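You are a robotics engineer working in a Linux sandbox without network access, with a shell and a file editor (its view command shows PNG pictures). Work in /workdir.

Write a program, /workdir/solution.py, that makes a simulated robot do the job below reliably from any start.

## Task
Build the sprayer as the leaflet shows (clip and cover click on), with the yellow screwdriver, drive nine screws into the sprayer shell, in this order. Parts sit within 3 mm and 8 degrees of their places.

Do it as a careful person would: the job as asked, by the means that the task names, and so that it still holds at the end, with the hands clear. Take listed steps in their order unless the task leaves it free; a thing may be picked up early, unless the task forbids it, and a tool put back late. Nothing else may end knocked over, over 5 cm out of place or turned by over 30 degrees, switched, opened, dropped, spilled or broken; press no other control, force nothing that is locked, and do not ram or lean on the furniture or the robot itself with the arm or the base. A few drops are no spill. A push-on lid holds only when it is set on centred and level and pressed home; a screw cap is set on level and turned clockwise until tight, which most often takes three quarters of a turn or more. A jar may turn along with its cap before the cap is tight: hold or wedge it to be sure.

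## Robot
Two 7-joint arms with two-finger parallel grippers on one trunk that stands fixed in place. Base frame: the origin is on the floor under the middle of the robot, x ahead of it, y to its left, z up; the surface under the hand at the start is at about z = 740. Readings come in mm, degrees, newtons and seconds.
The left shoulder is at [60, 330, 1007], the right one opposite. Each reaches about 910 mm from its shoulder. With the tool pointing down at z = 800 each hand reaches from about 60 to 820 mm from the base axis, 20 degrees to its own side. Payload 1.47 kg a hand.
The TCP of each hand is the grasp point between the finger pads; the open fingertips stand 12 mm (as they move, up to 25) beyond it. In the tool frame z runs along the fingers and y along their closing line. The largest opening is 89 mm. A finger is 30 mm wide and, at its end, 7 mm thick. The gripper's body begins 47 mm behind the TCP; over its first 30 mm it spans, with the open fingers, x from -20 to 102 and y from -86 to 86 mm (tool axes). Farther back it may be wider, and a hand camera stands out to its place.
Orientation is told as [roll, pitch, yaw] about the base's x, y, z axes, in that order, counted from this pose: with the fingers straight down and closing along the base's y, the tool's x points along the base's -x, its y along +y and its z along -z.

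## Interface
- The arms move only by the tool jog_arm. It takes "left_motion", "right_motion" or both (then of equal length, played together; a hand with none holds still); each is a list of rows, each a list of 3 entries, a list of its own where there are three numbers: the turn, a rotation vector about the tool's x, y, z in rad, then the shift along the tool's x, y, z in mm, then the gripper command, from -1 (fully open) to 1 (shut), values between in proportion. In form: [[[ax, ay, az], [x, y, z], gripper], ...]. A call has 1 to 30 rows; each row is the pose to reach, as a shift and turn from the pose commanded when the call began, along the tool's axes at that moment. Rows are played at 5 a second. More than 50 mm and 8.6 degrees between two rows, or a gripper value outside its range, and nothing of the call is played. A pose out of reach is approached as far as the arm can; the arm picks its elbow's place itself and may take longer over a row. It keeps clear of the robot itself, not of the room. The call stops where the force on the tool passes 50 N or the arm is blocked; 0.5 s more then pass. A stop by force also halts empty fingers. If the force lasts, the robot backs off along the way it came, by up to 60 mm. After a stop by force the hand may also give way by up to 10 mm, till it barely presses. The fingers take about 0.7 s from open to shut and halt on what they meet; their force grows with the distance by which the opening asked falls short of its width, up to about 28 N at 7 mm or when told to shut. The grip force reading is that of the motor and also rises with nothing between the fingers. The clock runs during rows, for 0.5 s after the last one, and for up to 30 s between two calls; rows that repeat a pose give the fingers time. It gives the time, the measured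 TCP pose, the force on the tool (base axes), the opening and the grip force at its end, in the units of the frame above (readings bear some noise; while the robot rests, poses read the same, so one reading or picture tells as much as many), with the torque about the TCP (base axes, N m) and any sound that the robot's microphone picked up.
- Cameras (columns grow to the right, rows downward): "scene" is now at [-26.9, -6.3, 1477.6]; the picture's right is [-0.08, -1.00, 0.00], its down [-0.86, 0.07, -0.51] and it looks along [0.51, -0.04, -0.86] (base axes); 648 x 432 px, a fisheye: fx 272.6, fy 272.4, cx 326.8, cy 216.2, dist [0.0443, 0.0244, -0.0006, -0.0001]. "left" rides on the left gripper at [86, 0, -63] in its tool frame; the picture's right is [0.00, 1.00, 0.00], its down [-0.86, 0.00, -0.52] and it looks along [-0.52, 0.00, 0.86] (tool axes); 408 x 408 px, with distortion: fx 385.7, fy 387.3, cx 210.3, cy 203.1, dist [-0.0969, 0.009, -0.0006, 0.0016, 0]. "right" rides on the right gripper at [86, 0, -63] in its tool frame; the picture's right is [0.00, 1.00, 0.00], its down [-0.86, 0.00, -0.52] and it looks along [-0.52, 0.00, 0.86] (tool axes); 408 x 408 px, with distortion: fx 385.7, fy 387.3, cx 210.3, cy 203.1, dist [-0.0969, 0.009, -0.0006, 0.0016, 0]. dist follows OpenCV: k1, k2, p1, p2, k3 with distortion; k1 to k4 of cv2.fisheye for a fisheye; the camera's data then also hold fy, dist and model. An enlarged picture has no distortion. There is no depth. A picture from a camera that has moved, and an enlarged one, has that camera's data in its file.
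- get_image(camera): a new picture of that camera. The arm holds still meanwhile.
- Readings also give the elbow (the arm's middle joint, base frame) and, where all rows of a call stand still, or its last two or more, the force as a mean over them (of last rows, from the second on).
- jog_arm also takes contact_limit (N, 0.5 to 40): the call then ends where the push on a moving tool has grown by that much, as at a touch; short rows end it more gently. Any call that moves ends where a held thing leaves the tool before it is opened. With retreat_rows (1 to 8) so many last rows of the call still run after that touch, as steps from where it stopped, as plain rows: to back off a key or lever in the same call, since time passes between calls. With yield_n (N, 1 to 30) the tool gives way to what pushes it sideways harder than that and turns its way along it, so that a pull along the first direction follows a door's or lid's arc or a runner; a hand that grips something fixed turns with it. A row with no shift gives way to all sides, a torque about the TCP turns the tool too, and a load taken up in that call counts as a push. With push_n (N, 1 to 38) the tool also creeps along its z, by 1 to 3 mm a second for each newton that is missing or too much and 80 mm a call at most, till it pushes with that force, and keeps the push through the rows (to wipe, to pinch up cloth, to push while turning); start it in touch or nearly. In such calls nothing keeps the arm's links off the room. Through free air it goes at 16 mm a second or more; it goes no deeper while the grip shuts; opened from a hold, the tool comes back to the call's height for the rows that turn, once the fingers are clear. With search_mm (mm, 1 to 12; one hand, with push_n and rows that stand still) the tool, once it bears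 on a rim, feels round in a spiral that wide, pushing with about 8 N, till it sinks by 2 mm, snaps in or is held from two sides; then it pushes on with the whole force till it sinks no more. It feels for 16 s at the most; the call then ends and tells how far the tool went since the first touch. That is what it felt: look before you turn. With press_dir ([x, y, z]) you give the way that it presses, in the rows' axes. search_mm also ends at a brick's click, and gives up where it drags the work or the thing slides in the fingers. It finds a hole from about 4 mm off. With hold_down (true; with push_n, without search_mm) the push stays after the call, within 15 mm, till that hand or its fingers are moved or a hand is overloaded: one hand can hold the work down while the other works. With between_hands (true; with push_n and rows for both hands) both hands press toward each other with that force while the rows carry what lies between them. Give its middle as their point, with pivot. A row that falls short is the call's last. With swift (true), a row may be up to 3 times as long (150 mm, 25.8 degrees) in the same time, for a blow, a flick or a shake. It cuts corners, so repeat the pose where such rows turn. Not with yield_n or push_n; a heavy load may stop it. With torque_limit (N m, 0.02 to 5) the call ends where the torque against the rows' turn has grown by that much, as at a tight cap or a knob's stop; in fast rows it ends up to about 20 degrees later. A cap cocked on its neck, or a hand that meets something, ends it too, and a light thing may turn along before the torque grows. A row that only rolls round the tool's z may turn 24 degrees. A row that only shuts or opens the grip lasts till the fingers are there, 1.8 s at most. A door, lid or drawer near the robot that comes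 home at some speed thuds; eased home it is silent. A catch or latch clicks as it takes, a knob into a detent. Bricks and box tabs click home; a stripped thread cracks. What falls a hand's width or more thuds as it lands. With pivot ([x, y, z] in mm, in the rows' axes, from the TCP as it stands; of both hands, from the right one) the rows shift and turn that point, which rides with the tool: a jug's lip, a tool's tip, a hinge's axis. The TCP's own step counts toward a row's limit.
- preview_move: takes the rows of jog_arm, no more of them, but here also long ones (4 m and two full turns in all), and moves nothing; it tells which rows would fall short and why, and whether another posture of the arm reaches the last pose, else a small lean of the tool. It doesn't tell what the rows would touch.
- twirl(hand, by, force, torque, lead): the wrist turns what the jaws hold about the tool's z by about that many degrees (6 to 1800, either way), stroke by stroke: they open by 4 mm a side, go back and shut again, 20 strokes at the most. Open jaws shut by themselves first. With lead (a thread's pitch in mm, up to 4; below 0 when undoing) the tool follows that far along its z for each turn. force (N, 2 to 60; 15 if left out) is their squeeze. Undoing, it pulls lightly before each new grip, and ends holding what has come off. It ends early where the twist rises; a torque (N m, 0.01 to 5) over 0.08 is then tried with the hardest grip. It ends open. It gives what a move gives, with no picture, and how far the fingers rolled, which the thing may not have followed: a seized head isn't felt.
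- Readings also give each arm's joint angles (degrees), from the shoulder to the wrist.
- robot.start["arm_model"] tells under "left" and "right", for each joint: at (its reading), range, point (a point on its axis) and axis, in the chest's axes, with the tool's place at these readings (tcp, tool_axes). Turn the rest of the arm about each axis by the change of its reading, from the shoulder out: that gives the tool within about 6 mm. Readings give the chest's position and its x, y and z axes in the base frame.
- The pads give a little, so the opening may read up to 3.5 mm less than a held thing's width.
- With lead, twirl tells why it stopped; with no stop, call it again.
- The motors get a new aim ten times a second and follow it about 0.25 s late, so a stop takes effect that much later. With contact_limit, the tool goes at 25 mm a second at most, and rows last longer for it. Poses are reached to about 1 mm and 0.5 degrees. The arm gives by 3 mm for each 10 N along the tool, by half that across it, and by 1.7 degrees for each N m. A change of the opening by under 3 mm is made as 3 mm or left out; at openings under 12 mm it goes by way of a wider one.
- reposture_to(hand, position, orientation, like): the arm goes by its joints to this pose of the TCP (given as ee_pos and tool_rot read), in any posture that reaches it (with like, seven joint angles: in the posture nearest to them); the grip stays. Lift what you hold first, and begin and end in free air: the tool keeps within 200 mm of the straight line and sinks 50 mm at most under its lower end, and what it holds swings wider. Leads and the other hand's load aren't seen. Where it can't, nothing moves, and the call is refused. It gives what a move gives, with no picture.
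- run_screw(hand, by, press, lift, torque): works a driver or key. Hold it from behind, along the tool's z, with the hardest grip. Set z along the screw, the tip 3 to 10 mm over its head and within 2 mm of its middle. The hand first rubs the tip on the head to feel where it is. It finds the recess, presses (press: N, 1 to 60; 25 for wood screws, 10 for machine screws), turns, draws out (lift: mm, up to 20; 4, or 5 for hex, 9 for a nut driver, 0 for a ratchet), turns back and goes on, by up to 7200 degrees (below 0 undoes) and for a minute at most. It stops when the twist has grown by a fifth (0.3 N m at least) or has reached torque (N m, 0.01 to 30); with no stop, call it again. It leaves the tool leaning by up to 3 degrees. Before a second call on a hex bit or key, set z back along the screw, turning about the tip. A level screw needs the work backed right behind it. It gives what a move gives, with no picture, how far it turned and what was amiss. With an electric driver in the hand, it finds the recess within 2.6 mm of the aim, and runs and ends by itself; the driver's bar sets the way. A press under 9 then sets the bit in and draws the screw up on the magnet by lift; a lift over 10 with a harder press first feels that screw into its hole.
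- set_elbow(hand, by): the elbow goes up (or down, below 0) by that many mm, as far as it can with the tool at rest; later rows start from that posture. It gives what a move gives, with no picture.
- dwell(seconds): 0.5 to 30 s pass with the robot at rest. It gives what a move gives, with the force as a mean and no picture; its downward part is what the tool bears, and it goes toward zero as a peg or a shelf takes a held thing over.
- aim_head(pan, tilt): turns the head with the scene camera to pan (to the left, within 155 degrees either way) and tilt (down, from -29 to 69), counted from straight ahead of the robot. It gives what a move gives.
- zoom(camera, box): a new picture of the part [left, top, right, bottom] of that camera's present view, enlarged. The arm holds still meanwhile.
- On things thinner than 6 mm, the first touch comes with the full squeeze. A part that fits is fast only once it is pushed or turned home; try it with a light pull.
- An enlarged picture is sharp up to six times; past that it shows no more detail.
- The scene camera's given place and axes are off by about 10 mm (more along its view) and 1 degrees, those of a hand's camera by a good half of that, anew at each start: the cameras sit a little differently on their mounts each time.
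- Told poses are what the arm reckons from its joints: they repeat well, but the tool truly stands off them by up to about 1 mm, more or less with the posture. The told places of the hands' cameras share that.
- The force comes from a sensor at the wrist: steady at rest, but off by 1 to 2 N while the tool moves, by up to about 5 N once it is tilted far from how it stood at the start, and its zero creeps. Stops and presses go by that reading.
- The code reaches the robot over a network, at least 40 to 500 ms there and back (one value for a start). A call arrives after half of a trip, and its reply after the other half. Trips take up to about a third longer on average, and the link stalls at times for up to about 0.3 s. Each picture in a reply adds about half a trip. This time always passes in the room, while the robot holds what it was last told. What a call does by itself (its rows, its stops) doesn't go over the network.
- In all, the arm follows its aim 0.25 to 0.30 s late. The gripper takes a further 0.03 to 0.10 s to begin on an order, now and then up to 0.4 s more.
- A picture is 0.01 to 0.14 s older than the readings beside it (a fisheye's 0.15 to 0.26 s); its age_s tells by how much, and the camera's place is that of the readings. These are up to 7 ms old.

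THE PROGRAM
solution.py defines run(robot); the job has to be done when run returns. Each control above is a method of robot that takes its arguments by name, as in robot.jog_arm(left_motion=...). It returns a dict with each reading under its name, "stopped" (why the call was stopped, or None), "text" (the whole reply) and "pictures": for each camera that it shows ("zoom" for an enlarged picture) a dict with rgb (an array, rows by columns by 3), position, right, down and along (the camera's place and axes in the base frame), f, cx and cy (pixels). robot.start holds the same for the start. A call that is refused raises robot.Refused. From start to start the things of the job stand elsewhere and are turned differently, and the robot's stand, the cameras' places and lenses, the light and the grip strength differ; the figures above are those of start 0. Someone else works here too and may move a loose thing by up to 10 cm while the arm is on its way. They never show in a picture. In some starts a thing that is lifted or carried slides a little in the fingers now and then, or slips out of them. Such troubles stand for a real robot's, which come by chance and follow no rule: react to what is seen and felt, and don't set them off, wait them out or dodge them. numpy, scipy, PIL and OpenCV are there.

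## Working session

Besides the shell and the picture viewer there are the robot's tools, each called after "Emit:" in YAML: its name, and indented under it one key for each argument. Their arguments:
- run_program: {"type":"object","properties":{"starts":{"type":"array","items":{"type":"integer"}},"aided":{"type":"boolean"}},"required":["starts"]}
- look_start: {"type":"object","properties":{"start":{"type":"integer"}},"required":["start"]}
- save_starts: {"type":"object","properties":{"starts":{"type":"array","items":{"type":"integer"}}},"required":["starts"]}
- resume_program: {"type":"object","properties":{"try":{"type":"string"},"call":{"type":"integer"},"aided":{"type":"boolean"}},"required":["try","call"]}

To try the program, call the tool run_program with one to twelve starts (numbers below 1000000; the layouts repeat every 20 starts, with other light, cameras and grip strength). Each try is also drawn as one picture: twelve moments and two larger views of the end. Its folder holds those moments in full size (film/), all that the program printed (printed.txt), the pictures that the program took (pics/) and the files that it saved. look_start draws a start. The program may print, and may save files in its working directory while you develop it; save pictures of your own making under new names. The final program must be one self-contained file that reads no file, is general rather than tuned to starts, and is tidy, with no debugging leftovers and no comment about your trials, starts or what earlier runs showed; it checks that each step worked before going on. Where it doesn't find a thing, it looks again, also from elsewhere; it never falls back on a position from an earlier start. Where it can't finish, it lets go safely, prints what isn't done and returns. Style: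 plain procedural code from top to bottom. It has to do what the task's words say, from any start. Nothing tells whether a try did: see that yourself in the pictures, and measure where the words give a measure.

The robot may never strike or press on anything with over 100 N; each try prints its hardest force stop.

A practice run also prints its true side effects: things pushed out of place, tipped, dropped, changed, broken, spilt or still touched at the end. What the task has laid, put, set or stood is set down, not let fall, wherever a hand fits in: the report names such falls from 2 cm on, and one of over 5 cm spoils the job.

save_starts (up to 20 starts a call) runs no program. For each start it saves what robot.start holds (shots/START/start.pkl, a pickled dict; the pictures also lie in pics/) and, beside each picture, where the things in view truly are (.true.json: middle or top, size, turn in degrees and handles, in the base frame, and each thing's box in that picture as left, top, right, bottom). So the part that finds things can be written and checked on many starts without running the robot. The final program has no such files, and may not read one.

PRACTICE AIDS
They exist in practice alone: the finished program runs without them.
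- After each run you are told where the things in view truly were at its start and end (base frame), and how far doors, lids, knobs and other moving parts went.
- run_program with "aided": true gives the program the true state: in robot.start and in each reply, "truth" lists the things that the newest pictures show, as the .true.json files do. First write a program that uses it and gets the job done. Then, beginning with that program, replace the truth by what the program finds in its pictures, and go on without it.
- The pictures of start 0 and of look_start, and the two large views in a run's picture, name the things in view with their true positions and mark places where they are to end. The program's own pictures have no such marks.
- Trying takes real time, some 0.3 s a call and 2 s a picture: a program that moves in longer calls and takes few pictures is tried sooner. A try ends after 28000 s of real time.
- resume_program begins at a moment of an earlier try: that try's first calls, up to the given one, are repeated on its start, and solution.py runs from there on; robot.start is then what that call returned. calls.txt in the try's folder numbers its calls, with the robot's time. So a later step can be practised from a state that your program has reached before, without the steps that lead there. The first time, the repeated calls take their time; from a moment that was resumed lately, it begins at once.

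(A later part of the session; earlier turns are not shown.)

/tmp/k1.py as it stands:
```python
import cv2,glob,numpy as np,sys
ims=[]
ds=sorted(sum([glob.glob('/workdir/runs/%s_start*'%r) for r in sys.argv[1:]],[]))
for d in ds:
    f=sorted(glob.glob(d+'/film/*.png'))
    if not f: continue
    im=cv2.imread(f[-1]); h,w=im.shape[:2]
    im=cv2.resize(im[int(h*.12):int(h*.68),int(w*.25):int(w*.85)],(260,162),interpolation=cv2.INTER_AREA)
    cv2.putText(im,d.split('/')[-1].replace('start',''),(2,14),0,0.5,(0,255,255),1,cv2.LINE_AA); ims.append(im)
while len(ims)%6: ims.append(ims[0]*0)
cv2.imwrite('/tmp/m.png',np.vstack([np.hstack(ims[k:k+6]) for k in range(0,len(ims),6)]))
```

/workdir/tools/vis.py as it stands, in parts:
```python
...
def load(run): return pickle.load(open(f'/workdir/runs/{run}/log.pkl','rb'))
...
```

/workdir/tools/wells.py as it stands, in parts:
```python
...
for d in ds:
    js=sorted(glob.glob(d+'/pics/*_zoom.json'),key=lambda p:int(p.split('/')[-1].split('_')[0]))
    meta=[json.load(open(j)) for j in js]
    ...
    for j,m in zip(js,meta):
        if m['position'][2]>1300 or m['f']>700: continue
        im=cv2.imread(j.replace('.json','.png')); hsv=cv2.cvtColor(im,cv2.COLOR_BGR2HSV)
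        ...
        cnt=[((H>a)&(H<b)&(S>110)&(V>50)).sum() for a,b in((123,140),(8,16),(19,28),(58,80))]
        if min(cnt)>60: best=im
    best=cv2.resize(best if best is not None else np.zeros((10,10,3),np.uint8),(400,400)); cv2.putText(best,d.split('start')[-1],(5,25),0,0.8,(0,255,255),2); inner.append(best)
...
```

View /tmp/m.png

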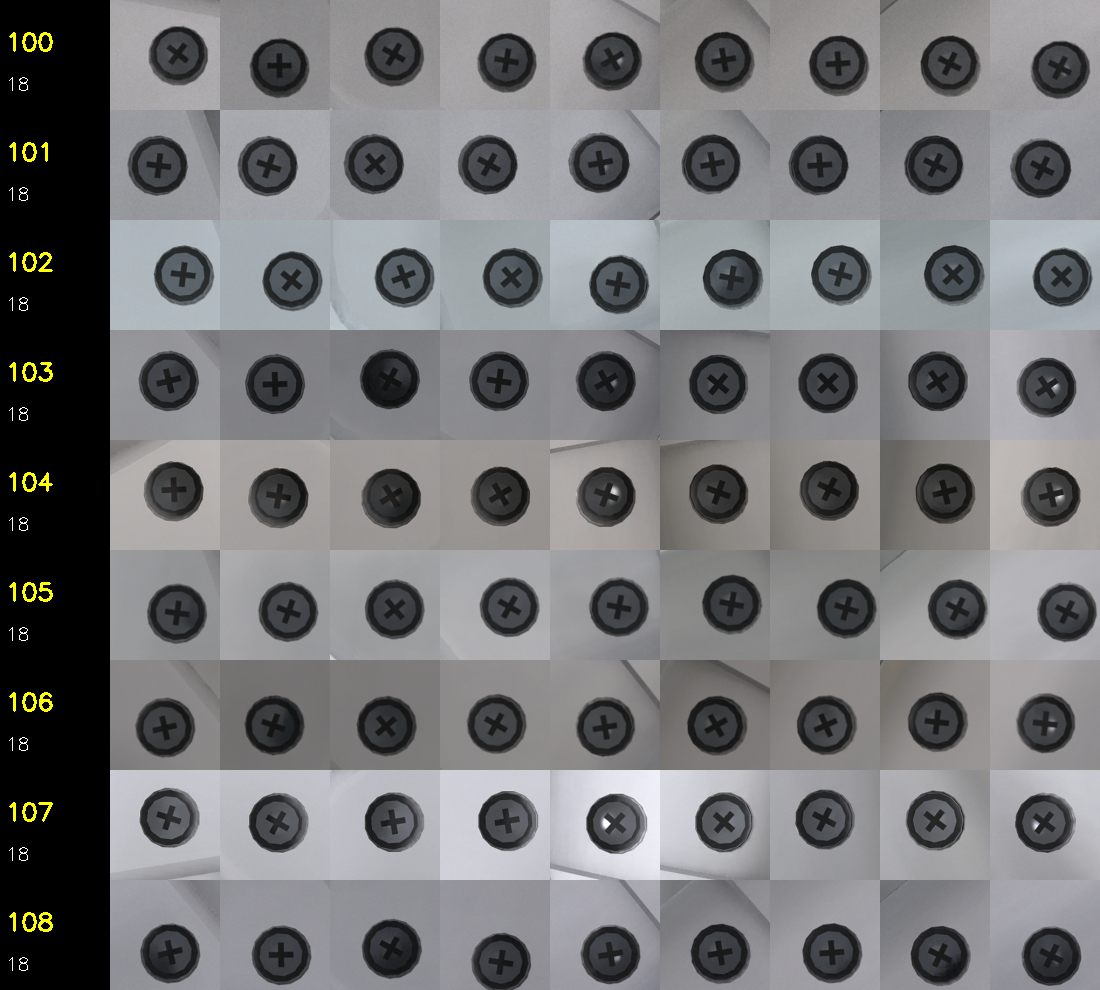

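View /tmp/n.png

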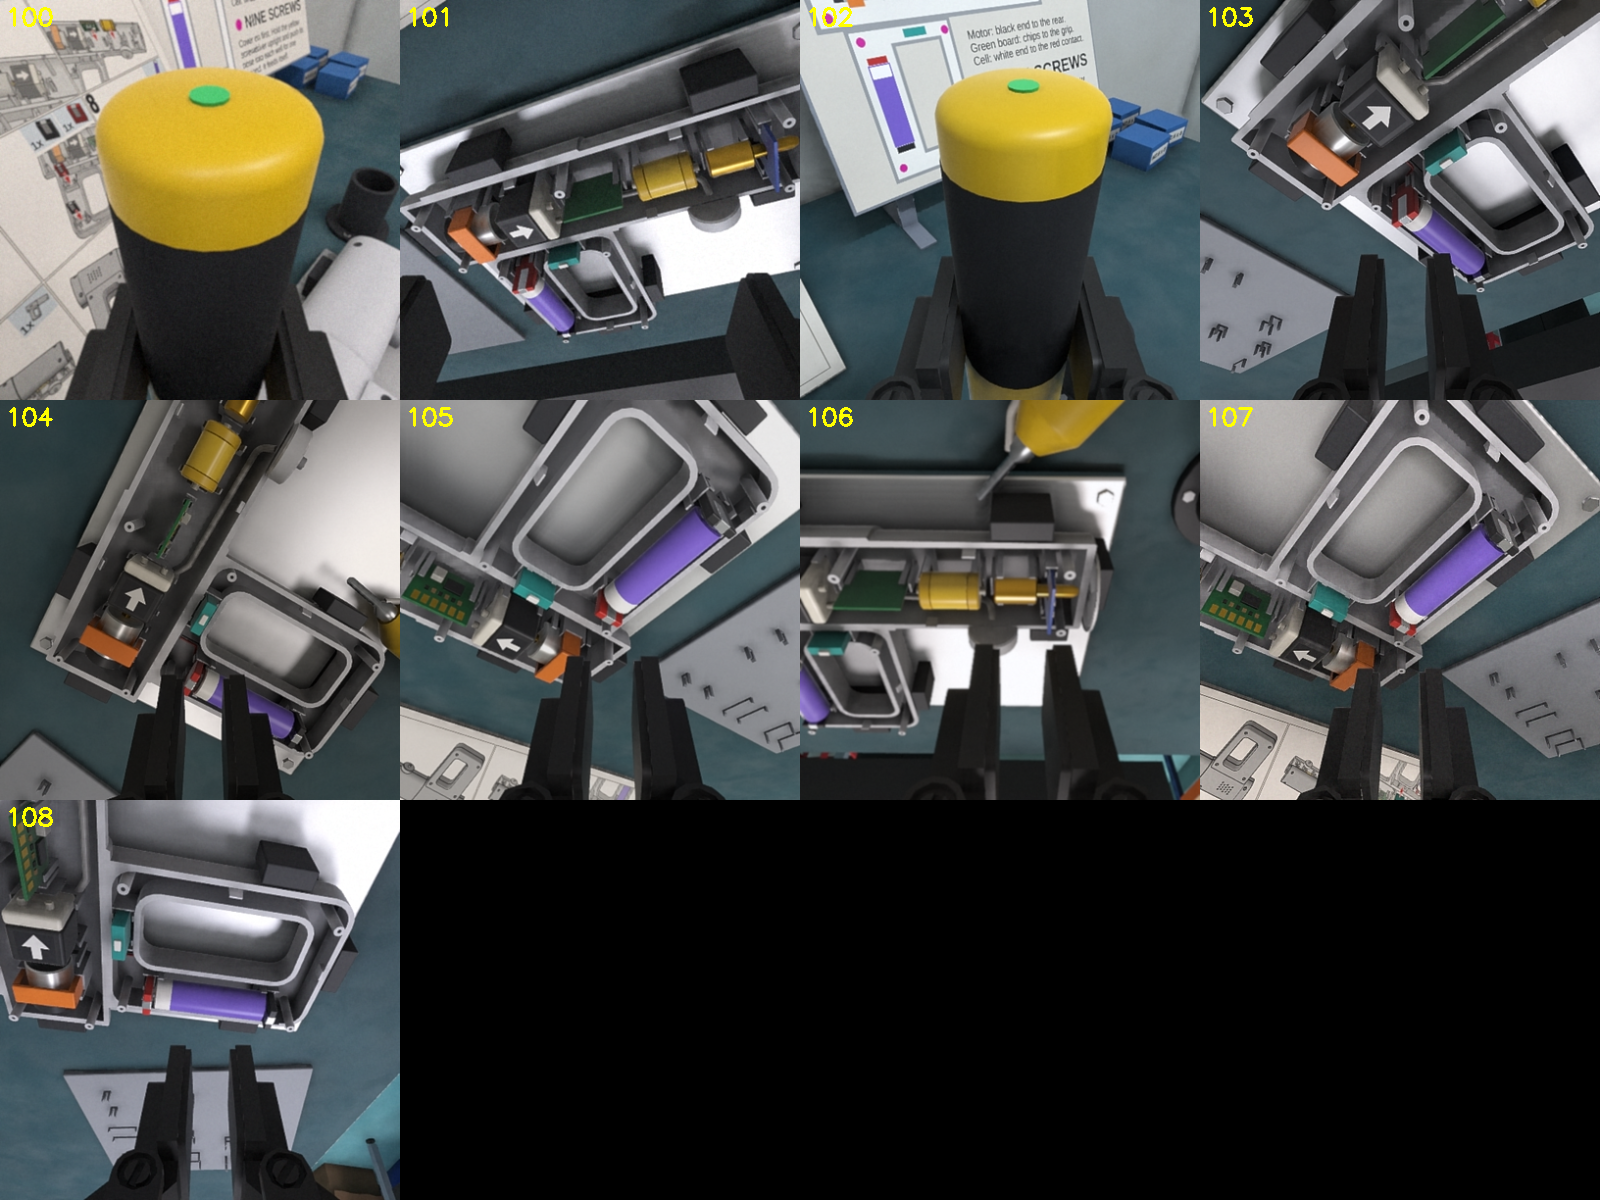

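Emit:
run_program:
  starts: [109,110,111,112,113,114,115,116,117]

```text
start 109: the program ran to its end; ended at 1463 s after 830 calls; force stops 0; side effects: none; picture: runs/043_start109/film.png
truly, at the start (base frame, mm): pump motor middle [493.0, 348.0, 760.0], turned -97.0 degrees; pump head middle [366.0, 0.0, 753.0], turned -64.0 degrees; green circuit board middle [499.0, 212.0, 763.0], turned -86.0 degrees; line filter middle [426.0, 343.0, 758.0], turned -97.0 degrees; brass jet middle [430.0, 273.0, 755.0], turned 94.0 degrees; blue lamp board middle [434.0, 204.0, 761.0], turned -86.0 degrees; sprayer cell middle [351.0, 349.0, 757.0], turned -86.0 degrees; teal micro switch middle [648.0, 247.0, 750.0], turned -145.0 degrees; orange motor clip middle [339.0, 432.0, 746.0], turned -60.0 degrees; sprayer cover middle [439.0, -255.0, 753.0], turned -178.0 degrees; yellow screwdriver middle [674.0, -54.0, 757.0], turned -23.0 degrees; sprayer shell middle [503.0, 0.0, 771.0], turned -90.0 degrees; grey parts board middle [419.0, 275.0, 749.0], turned -86.0 degrees; motor stock box middle [813.0, 510.0, 770.0], turned -88.0 degrees; leaflet middle [823.0, 116.0, 873.0], turned -88.0 degrees
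truly, at the end (base frame, mm): pump motor middle [563.0, 77.0, 778.0], turned -69.0 degrees; green circuit board middle [561.0, 2.0, 777.0], turned -90.0 degrees; line filter middle [563.0, -38.0, 778.0], turned -69.0 degrees; brass jet middle [563.0, -83.0, 778.0], turned 16.0 degrees; teal micro switch middle [524.0, 37.0, 780.0], turned 90.0 degrees; sprayer cover middle [503.0, 0.0, 791.0], turned -90.0 degrees; yellow screwdriver middle [673.0, -54.0, 757.0], turned -24.0 degrees; sprayer shell middle [503.0, 0.0, 771.0], turned -90.0 degrees; grey parts board middle [420.0, 275.0, 749.0], turned -86.0 degrees

start 110: the program ran to its end; ended at 1432 s after 898 calls; force stops 0; side effects: none; picture: runs/043_start110/film.png
truly, at the start (base frame, mm): pump motor middle [634.0, 215.0, 760.0], turned -116.0 degrees; pump head middle [358.0, 58.0, 753.0], turned 98.0 degrees; green circuit board middle [596.0, 84.0, 763.0], turned -105.0 degrees; line filter middle [569.0, 233.0, 758.0], turned -116.0 degrees; brass jet middle [551.0, 164.0, 755.0], turned 75.0 degrees; blue lamp board middle [532.0, 98.0, 761.0], turned -105.0 degrees; red contact middle [511.0, 201.0, 762.0], turned -105.0 degrees; black contact middle [463.0, 214.0, 762.0], turned -105.0 degrees; sprayer cell middle [501.0, 262.0, 757.0], turned -105.0 degrees; teal micro switch middle [388.0, -36.0, 750.0], turned 52.0 degrees; orange motor clip middle [720.0, -74.0, 746.0], turned 24.0 degrees; sprayer cover middle [503.0, -455.0, 753.0], turned 109.0 degrees; yellow screwdriver middle [428.0, -213.0, 757.0], turned -177.0 degrees; sprayer shell middle [553.0, -150.0, 771.0], turned -90.0 degrees; grey parts board middle [541.0, 170.0, 749.0], turned -105.0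 degrees
truly, at the end (base frame, mm): pump motor middle [613.0, -73.0, 778.0], turned -72.0 degrees; green circuit board middle [611.0, -147.0, 777.0], turned -90.0 degrees; line filter middle [612.0, -189.0, 778.0], turned -72.0 degrees; brass jet middle [613.0, -233.0, 778.0], turned 1.0 degrees; blue lamp board middle [613.0, -240.0, 781.0], turned -90.0 degrees; red contact middle [559.0, -74.0, 777.0], turned -90.0 degrees; black contact middle [487.0, -74.0, 777.0], turned -89.0 degrees; sprayer cell middle [524.0, -74.0, 780.0], turned -90.0 degrees; sprayer cover middle [553.0, -149.0, 791.0], turned -90.0 degrees; yellow screwdriver middle [428.0, -212.0, 757.0], turned -177.0 degrees; sprayer shell middle [553.0, -150.0, 771.0], turned -90.0 degrees

start 111: the program ran to its end; ended at 1555 s after 786 calls; force stops 0; side effects: none; picture: runs/043_start111/film.png
truly, at the start (base frame, mm): pump motor middle [519.0, 295.0, 760.0], turned -106.0 degrees; pump head middle [628.0, 152.0, 753.0], turned -36.0 degrees; green circuit board middle [505.0, 159.0, 763.0], turned -95.0 degrees; line filter middle [452.0, 301.0, 758.0], turned -106.0 degrees; brass jet middle [446.0, 230.0, 755.0], turned 86.0 degrees; blue lamp board middle [440.0, 161.0, 761.0], turned -95.0 degrees; red contact middle [401.0, 259.0, 762.0], turned -95.0 degrees; black contact middle [351.0, 263.0, 762.0], turned -95.0 degrees; sprayer cell middle [380.0, 317.0, 757.0], turned -95.0 degrees; orange motor clip middle [365.0, 412.0, 746.0], turned -112.0 degrees; sprayer cover middle [540.0, -395.0, 753.0], turned 10.0 degrees; yellow screwdriver middle [484.0, -218.0, 757.0], turned -105.0 degrees; sprayer shell middle [503.0, -50.0, 771.0], turned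 -90.0 degrees; grey parts board middle [436.0, 234.0, 749.0], turned -95.0 degrees; leaflet middle [774.0, 88.0, 873.0], turned -93.0 degrees
truly, at the end (base frame, mm): pump motor middle [562.0, 27.0, 778.0], turned -66.0 degrees; pump head middle [563.0, -9.0, 778.0], turned -89.0 degrees; green circuit board middle [561.0, -48.0, 777.0], turned -90.0 degrees; line filter middle [563.0, -89.0, 778.0], turned -64.0 degrees; brass jet middle [564.0, -133.0, 778.0], turned 23.0 degrees; blue lamp board middle [563.0, -140.0, 781.0], turned -90.0 degrees; red contact middle [509.0, 25.0, 777.0], turned -90.0 degrees; black contact middle [437.0, 25.0, 777.0], turned -91.0 degrees; sprayer cell middle [473.0, 25.0, 780.0], turned -90.0 degrees; orange motor clip middle [563.0, 27.0, 784.0], turned -90.0 degrees; sprayer cover middle [503.0, -50.0, 791.0], turned -90.0 degrees; yellow screwdriver middle [484.0, -218.0, 757.0], turned -105.0 degrees; sprayer shell middle [503.0, -50.0, 771.0], turned -90.0 degrees; grey parts board middle [436.0, 234.0, 749.0], turned -95.0 degrees

start 112: the program ran to its end; ended at 1322 s after 743 calls; force stops 0; side effects: none; picture: runs/043_start112/film.png
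truly, at the start (base frame, mm): pump motor middle [545.0, 269.0, 760.0], turned -98.0 degrees; pump head middle [367.0, 337.0, 756.0], turned 50.0 degrees; green circuit board middle [537.0, 134.0, 763.0], turned -93.0 degrees; line filter middle [479.0, 273.0, 758.0], turned -98.0 degrees; brass jet middle [475.0, 202.0, 755.0], turned 87.0 degrees; blue lamp board middle [471.0, 133.0, 761.0], turned -93.0 degrees; red contact middle [428.0, 229.0, 762.0], turned -93.0 degrees; black contact middle [378.0, 232.0, 762.0], turned -93.0 degrees; sprayer cell middle [405.0, 287.0, 757.0], turned -93.0 degrees; teal micro switch middle [569.0, 213.0, 756.0], turned 112.0 degrees; sprayer cover middle [475.0, -418.0, 753.0], turned -104.0 degrees; yellow screwdriver middle [713.0, -312.0, 757.0], turned 129.0 degrees; sprayer shell middle [503.0, -100.0, 771.0], turned -90.0 degrees; grey parts board middle [465.0, 205.0, 749.0], turned -93.0 degrees; leaflet middle [801.0, 5.0, 873.0], turned -98.0 degrees
truly, at the end (base frame, mm): pump motor middle [563.0, -24.0, 778.0], turned -77.0 degrees; pump head middle [563.0, -59.0, 778.0], turned -90.0 degrees; green circuit board middle [560.0, -98.0, 777.0], turned -90.0 degrees; line filter middle [563.0, -139.0, 778.0], turned -78.0 degrees; brass jet middle [562.0, -184.0, 778.0], turned -4.0 degrees; blue lamp board middle [563.0, -191.0, 781.0], turned -90.0 degrees; red contact middle [508.0, -24.0, 777.0], turned -90.0 degrees; black contact middle [437.0, -25.0, 777.0], turned -90.0 degrees; sprayer cell middle [473.0, -24.0, 780.0], turned -90.0 degrees; teal micro switch middle [525.0, -63.0, 780.0], turned -90.0 degrees; sprayer cover middle [503.0, -100.0, 791.0], turned -90.0 degrees; yellow screwdriver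 middle [712.0, -312.0, 757.0], turned 128.0 degrees; sprayer shell middle [503.0, -100.0, 771.0], turned -90.0 degrees

start 113: the program ran to its end; ended at 1380 s after 830 calls; force stops 0; side effects: none; picture: runs/043_start113/film.png
truly, at the start (base frame, mm): pump motor middle [483.0, 180.0, 760.0], turned -101.0 degrees; pump head middle [567.0, 97.0, 753.0], turned 60.0 degrees; green circuit board middle [481.0, 44.0, 763.0], turned -90.0 degrees; line filter middle [416.0, 180.0, 758.0], turned -101.0 degrees; brass jet middle [416.0, 109.0, 755.0], turned 90.0 degrees; blue lamp board middle [416.0, 40.0, 761.0], turned -90.0 degrees; red contact middle [368.0, 135.0, 762.0], turned -90.0 degrees; black contact middle [318.0, 135.0, 762.0], turned -90.0 degrees; sprayer cell middle [342.0, 191.0, 757.0], turned -90.0 degrees; teal micro switch middle [256.0, 161.0, 750.0], turned 89.0 degrees; orange motor clip middle [435.0, 322.0, 746.0], turned 27.0 degrees; sprayer cover middle [471.0, -460.0, 753.0], turned 170.0 degrees; yellow screwdriver middle [614.0, 2.0, 757.0], turned -170.0 degrees; sprayer shell middle [453.0, -150.0, 771.0], turned -90.0 degrees; grey parts board middle [406.0, 113.0, 749.0], turned -90.0 degrees; leaflet middle [785.0, -42.0, 873.0], turned -91.0 degrees
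truly, at the end (base frame, mm): pump motor middle [513.0, -73.0, 778.0], turned -74.0 degrees; pump head middle [513.0, -109.0, 778.0], turned -90.0 degrees; green circuit board middle [511.0, -148.0, 777.0], turned -90.0 degrees; line filter middle [514.0, -188.0, 778.0], turned -74.0 degrees; brass jet middle [514.0, -233.0, 778.0], turned -1.0 degrees; blue lamp board middle [513.0, -240.0, 781.0], turned -90.0 degrees; red contact middle [460.0, -75.0, 777.0], turned -90.0 degrees; black contact middle [387.0, -75.0, 777.0], turned -89.0 degrees; sprayer cell middle [424.0, -75.0, 780.0], turned -90.0 degrees; orange motor clip middle [513.0, -73.0, 784.0], turned -90.0 degrees; sprayer cover middle [453.0, -150.0, 791.0], turned -90.0 degrees; yellow screwdriver middle [616.0, 4.0, 757.0], turned -169.0 degrees; sprayer shell middle [453.0, -150.0, 771.0], turned -90.0 degrees

start 114: the program ran to its end; ended at 1306 s after 793 calls; force stops 0; side effects: none; picture: runs/043_start114/film.png
truly, at the start (base frame, mm): pump motor middle [648.0, 293.0, 760.0], turned -100.0 degrees; pump head middle [401.0, 280.0, 753.0], turned 36.0 degrees; green circuit board middle [646.0, 157.0, 763.0], turned -90.0 degrees; line filter middle [581.0, 293.0, 758.0], turned -100.0 degrees; brass jet middle [581.0, 222.0, 755.0], turned 91.0 degrees; blue lamp board middle [581.0, 153.0, 761.0], turned -90.0 degrees; red contact middle [533.0, 247.0, 762.0], turned -90.0 degrees; black contact middle [483.0, 247.0, 762.0], turned -90.0 degrees; sprayer cell middle [507.0, 303.0, 757.0], turned -90.0 degrees; teal micro switch middle [560.0, 356.0, 743.0], turned -169.0 degrees; orange motor clip middle [712.0, 279.0, 746.0], turned -35.0 degrees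; sprayer cover middle [528.0, -335.0, 753.0], turned -90.0 degrees; yellow screwdriver middle [375.0, 19.0, 757.0], turned 161.0 degrees; sprayer shell middle [603.0, -50.0, 771.0], turned -90.0 degrees; grey parts board middle [570.0, 225.0, 749.0], turned -90.0 degrees
truly, at the end (base frame, mm): pump motor middle [663.0, 27.0, 778.0], turned -68.0 degrees; pump head middle [662.0, -8.0, 778.0], turned -90.0 degrees; line filter middle [663.0, -88.0, 778.0], turned -68.0 degrees; brass jet middle [663.0, -133.0, 778.0], turned -13.0 degrees; red contact middle [609.0, 26.0, 777.0], turned -90.0 degrees; black contact middle [537.0, 26.0, 777.0], turned -90.0 degrees; sprayer cell middle [574.0, 25.0, 780.0], turned -90.0 degrees; teal micro switch middle [624.0, -12.0, 780.0], turned 90.0 degrees; orange motor clip middle [663.0, 27.0, 784.0], turned -90.0 degrees; sprayer cover middle [603.0, -49.0, 791.0], turned -90.0 degrees; yellow screwdriver middle [377.0, 19.0, 757.0], turned 160.0 degrees; sprayer shell middle [603.0, -50.0, 771.0], turned -90.0 degrees

start 115: the program ran to its end; ended at 1270 s after 813 calls; force stops 0; side effects: none; picture: runs/043_start115/film.png
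truly, at the start (base frame, mm): pump motor middle [453.0, 230.0, 760.0], turned -84.0 degrees; pump head middle [586.0, 71.0, 753.0], turned 42.0 degrees; green circuit board middle [491.0, 99.0, 763.0], turned -73.0 degrees; line filter middle [389.0, 211.0, 758.0], turned -84.0 degrees; brass jet middle [410.0, 143.0, 755.0], turned 107.0 degrees; blue lamp board middle [430.0, 77.0, 761.0], turned -73.0 degrees; red contact middle [356.0, 153.0, 762.0], turned -73.0 degrees; sprayer cell middle [315.0, 199.0, 757.0], turned -73.0 degrees; orange motor clip middle [621.0, 129.0, 746.0], turned 57.0 degrees; sprayer cover middle [477.0, -475.0, 753.0], turned -149.0 degrees; yellow screwdriver middle [621.0, -124.0, 757.0], turned 7.0 degrees; sprayer shell middle [453.0, -150.0, 771.0], turned -90.0 degrees; grey parts board middle [399.0, 143.0, 749.0], turned -73.0 degrees
truly, at the end (base frame, mm): pump motor middle [513.0, -73.0, 778.0], turned -72.0 degrees; pump head middle [513.0, -109.0, 778.0], turned -90.0 degrees; green circuit board middle [511.0, -148.0, 777.0], turned -90.0 degrees; line filter middle [513.0, -189.0, 778.0], turned -71.0 degrees; brass jet middle [513.0, -233.0, 778.0], turned 14.0 degrees; blue lamp board middle [513.0, -240.0, 781.0], turned -90.0 degrees; red contact middle [459.0, -75.0, 777.0], turned -90.0 degrees; sprayer cell middle [424.0, -74.0, 780.0], turned -90.0 degrees; orange motor clip middle [513.0, -73.0, 784.0], turned -90.0 degrees; sprayer cover middle [453.0, -150.0, 791.0], turned -90.0 degrees; yellow screwdriver middle [621.0, -124.0, 757.0], turned 8.0 degrees; sprayer shell middle [453.0, -150.0, 771.0], turned -90.0 degrees

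start 116: the program ran to its end; ended at 1041 s after 728 calls; force stops 0; side effects: none; picture: runs/043_start116/film.png
truly, at the start (base frame, mm): pump motor middle [548.0, 235.0, 760.0], turned -108.0 degrees; pump head middle [658.0, -116.0, 753.0], turned -66.0 degrees; green circuit board middle [531.0, 100.0, 763.0], turned -96.0 degrees; line filter middle [482.0, 242.0, 758.0], turned -108.0 degrees; brass jet middle [474.0, 172.0, 755.0], turned 84.0 degrees; red contact middle [429.0, 202.0, 762.0], turned -96.0 degrees; sprayer cell middle [409.0, 260.0, 757.0], turned -96.0 degrees; teal micro switch middle [626.0, 180.0, 750.0], turned 165.0 degrees; orange motor clip middle [591.0, 240.0, 750.0], turned -6.0 degrees; sprayer cover middle [562.0, -489.0, 753.0], turned 35.0 degrees; yellow screwdriver middle [435.0, -276.0, 757.0], turned -52.0 degrees; sprayer shell middle [503.0, -100.0, 771.0], turned -90.0 degrees; grey parts board middle [464.0, 176.0, 749.0], turned -96.0 degrees; motor stock box middle [813.0, 410.0, 770.0], turned -88.0 degrees
truly, at the end (base frame, mm): pump motor middle [563.0, -23.0, 778.0], turned -52.0 degrees; green circuit board middle [561.0, -98.0, 777.0], turned -90.0 degrees; line filter middle [563.0, -139.0, 778.0], turned -51.0 degrees; brass jet middle [564.0, -184.0, 778.0], turned 1.0 degrees; red contact middle [508.0, -25.0, 777.0], turned -90.0 degrees; sprayer cell middle [472.0, -25.0, 780.0], turned -90.0 degrees; teal micro switch middle [525.0, -63.0, 780.0], turned -90.0 degrees; orange motor clip middle [563.0, -23.0, 784.0], turned -90.0 degrees; sprayer cover middle [503.0, -100.0, 791.0], turned -90.0 degrees; yellow screwdriver middle [434.0, -276.0, 757.0], turned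 -51.0 degrees; sprayer shell middle [503.0, -100.0, 771.0], turned -90.0 degrees

start 117: the program ran to its end; ended at 1235 s after 786 calls; force stops 0; side effects: none; picture: runs/043_start117/film.png
truly, at the start (base frame, mm): pump motor middle [476.0, 293.0, 760.0], turned -103.0 degrees; pump head middle [276.0, -39.0, 753.0], turned -67.0 degrees; green circuit board middle [469.0, 157.0, 763.0], turned -92.0 degrees; line filter middle [409.0, 296.0, 758.0], turned -103.0 degrees; brass jet middle [407.0, 225.0, 755.0], turned 89.0 degrees; blue lamp board middle [404.0, 156.0, 761.0], turned -92.0 degrees; red contact middle [360.0, 251.0, 762.0], turned -92.0 degrees; black contact middle [310.0, 253.0, 762.0], turned -92.0 degrees; sprayer cell middle [336.0, 308.0, 757.0], turned -92.0 degrees; teal micro switch middle [445.0, 231.0, 756.0], turned 105.0 degrees; orange motor clip middle [568.0, 369.0, 746.0], turned 24.0 degrees; sprayer cover middle [378.0, -438.0, 753.0], turned -11.0 degrees; yellow screwdriver middle [589.0, -342.0, 757.0], turned -17.0 degrees; sprayer shell middle [453.0, -50.0, 771.0], turned -90.0 degrees; grey parts board middle [396.0, 228.0, 749.0], turned -92.0 degrees; leaflet middle [736.0, 33.0, 873.0], turned -88.0 degrees
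truly, at the end (base frame, mm): pump motor middle [513.0, 27.0, 778.0], turned -78.0 degrees; green circuit board middle [511.0, -47.0, 777.0], turned -90.0 degrees; line filter middle [512.0, -89.0, 778.0], turned -78.0 degrees; brass jet middle [513.0, -134.0, 778.0], turned -10.0 degrees; blue lamp board middle [512.0, -140.0, 781.0], turned -90.0 degrees; red contact middle [458.0, 26.0, 777.0], turned -89.0 degrees; black contact middle [387.0, 25.0, 777.0], turned -90.0 degrees; sprayer cell middle [423.0, 26.0, 780.0], turned -90.0 degrees; teal micro switch middle [474.0, -12.0, 780.0], turned -90.0 degrees; orange motor clip middle [513.0, 27.0, 784.0], turned -90.0 degrees; sprayer cover middle [453.0, -49.0, 791.0], turned -90.0 degrees; yellow screwdriver middle [589.0, -342.0, 757.0], turned -18.0 degrees; sprayer shell middle [453.0, -50.0, 771.0], turned -90.0 degrees; grey parts board middle [396.0, 228.0, 749.0], turned -92.0 degrees
```

```bash
cd /workdir; for d in runs/043_*; do echo $d $(wc -c < $d/printed.txt); done; sed -i 's/if min(cnt)>60: best=im/if min(cnt)>60 and cnt[2]<0.03*H.size: best=im/' tools/wells.py; python /tmp/k1.py 043; cp /tmp/m.png /tmp/o.png; python tools/wells.py 043
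```

```text
runs/043_start109 0
runs/043_start110 0
runs/043_start111 0
runs/043_start112 0
runs/043_start113 0
runs/043_start114 0
runs/043_start115 0
runs/043_start116 0
runs/043_start117 0
```

View /tmp/o.png

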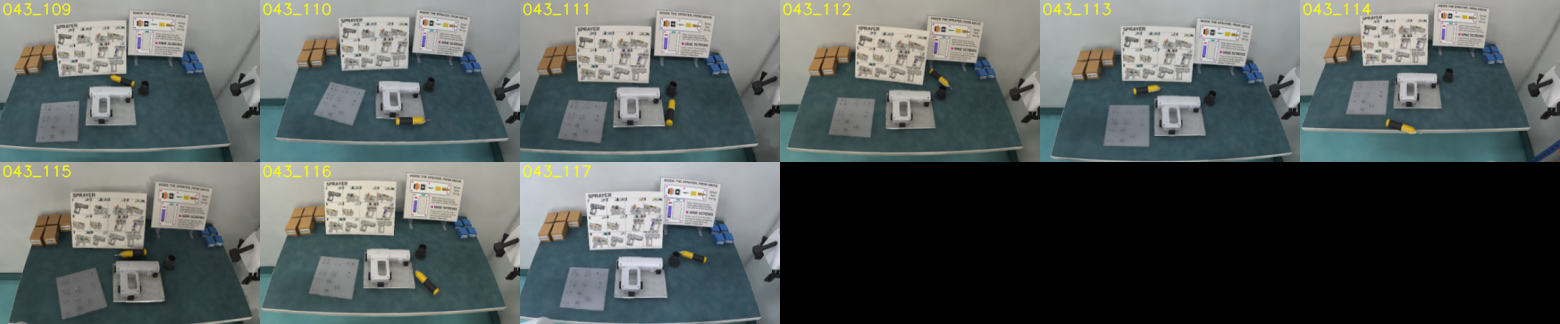

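View /tmp/m.png

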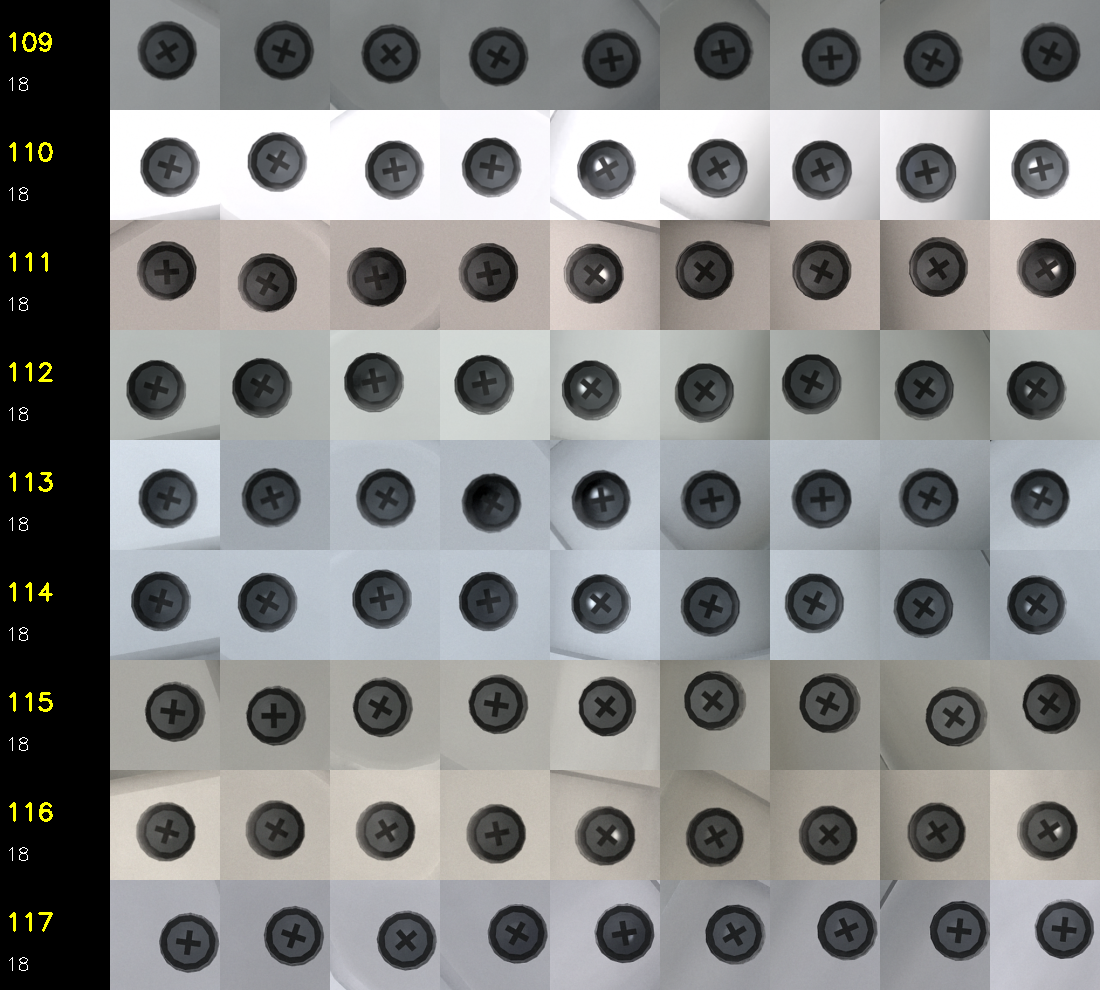

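View /tmp/n.png

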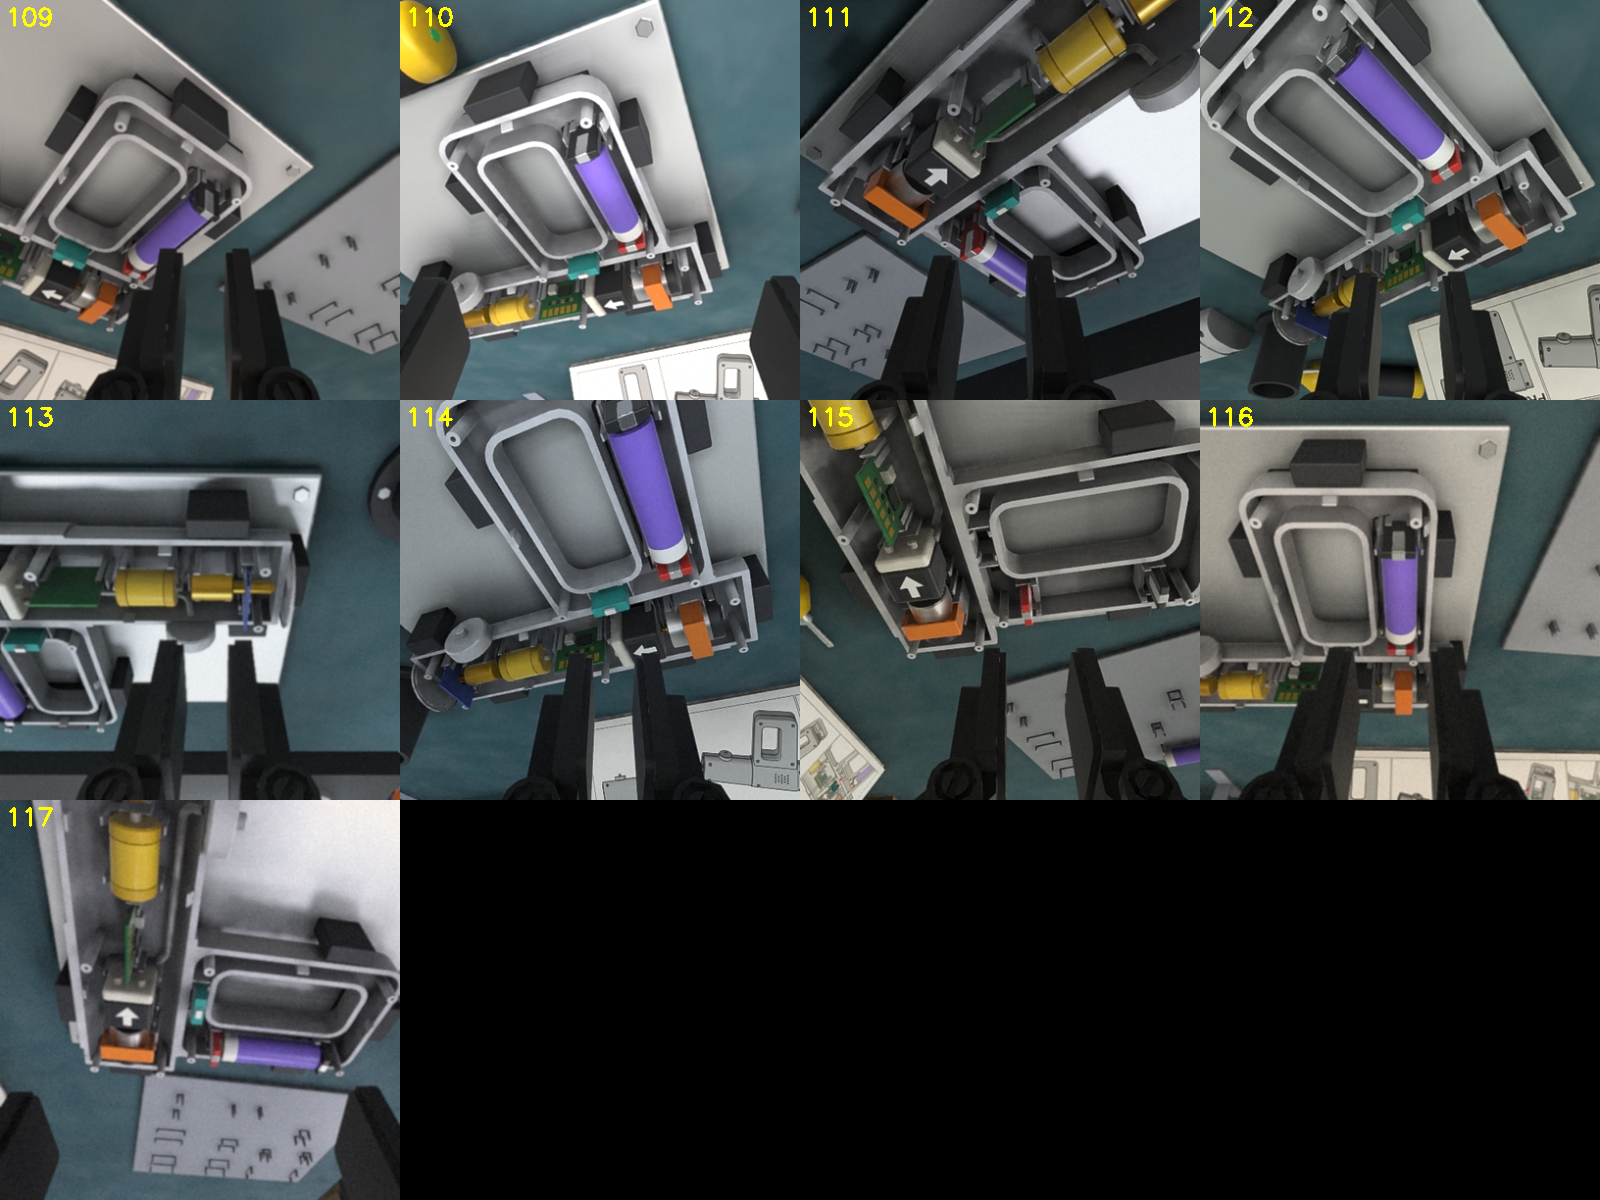

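```bash
cd /workdir; cat > /tmp/c2.py <<'E'
import cv2,glob,json,numpy as np
def last_of(d,point,fmin=900,n=4):
    js=sorted(glob.glob(d+'/pics/*_zoom.json'),key=lambda p:int(p.split('/')[-1].split('_')[0]))
    out=[]
    for j in js:
        m=json.load(open(j)); 
        if m['f']<fmin or m['position'][2]>1300: continue
        v=np.array(point)-m['position']; z=v@m['along']
        if z<50: continue
        px=np.array([m['cx']+m['f']*(v@m['right'])/z, m['cy']+m['f']*(v@m['down'])/z])
        im=cv2.imread(j.replace('.json','.png')); 
        if np.abs(px-im.shape[0]/2).max()<0.12*im.shape[0]: out.append(cv2.resize(im,(260,260)))
    return out[-n:]
rows=[]
for d,p in (('runs/043_start109',(524,37,780)),('runs/043_start114',(624,-12,780)),('runs/043_start115',(474,-113,780)),('runs/043_start117',(474,-12,780))):
    ims=last_of(d,p,n=4)
    while len(ims)<4: ims.append(np.zeros((260,260,3),np.uint8))
    cv2.putText(ims[0],d[-3:],(5,25),0,0.8,(0,255,255),2)
    rows.append(np.hstack(ims))
f=sorted(glob.glob('runs/043_start115/film/*.png'))[-1]
im=cv2.imread(f); h,w=im.shape[:2]; print(h,w)
crop=cv2.resize(im[int(h*.38):int(h*.66),int(w*.35):int(w*.54)],(520,520),interpolation=cv2.INTER_CUBIC)
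ims=last_of('runs/043_start115',(387,-75,777),n=2)
side=np.vstack([crop,np.hstack(ims),np.zeros((260,520,3),np.uint8)])
cv2.imwrite('/tmp/m.png',np.hstack([np.vstack(rows),side]))
E
python /tmp/c2.py
```

```text
400 640Traceback (most recent call last):
  File "/tmp/c2.py", line 24, in <module>
    side=np.vstack([crop,np.hstack(ims),np.zeros((260,520,3),np.uint8)])
    return _nx.concatenate(arrs, 0, dtype=dtype, casting=casting)
           ~~~~~~~~~~~~~~~^^^^^^^^^^^^^^^^^^^^^^^^^^^^^^^^^^^^^^^
ValueError: all the input array dimensions except for the concatenation axis must match exactly, but along dimension 1, the array at index 0 has size 520 and the array at index 1 has size 260
```

View /tmp/m.png

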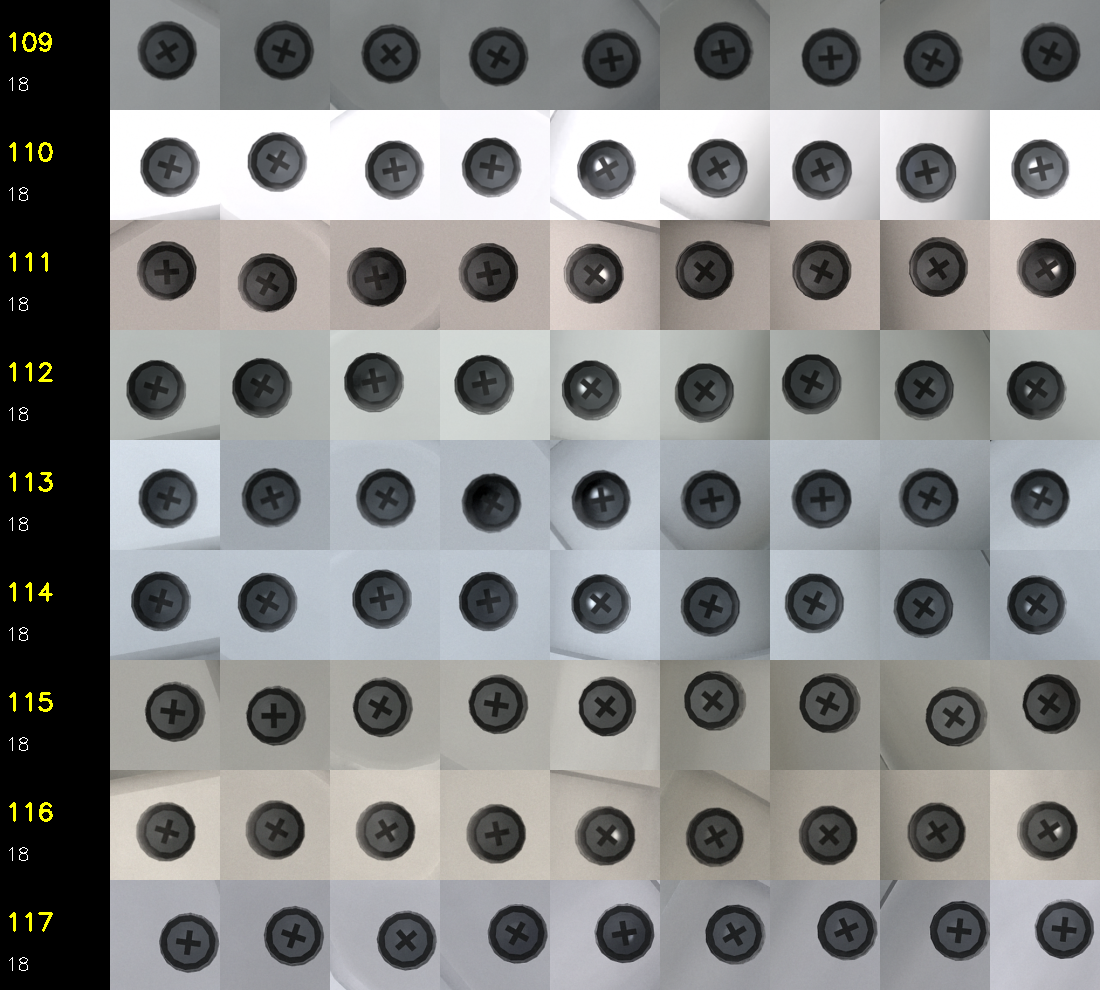

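```bash
cd /workdir; sed -i 's/<0.12\*im.shape\[0\]/<0.22*im.shape[0]/; s/^side=np.vstack/while len(ims)<2: ims.append(np.zeros((260,260,3),np.uint8))\nside=np.vstack/' /tmp/c2.py; python /tmp/c2.py && cp /tmp/m.png /tmp/p.png
```

```text
400 640
```

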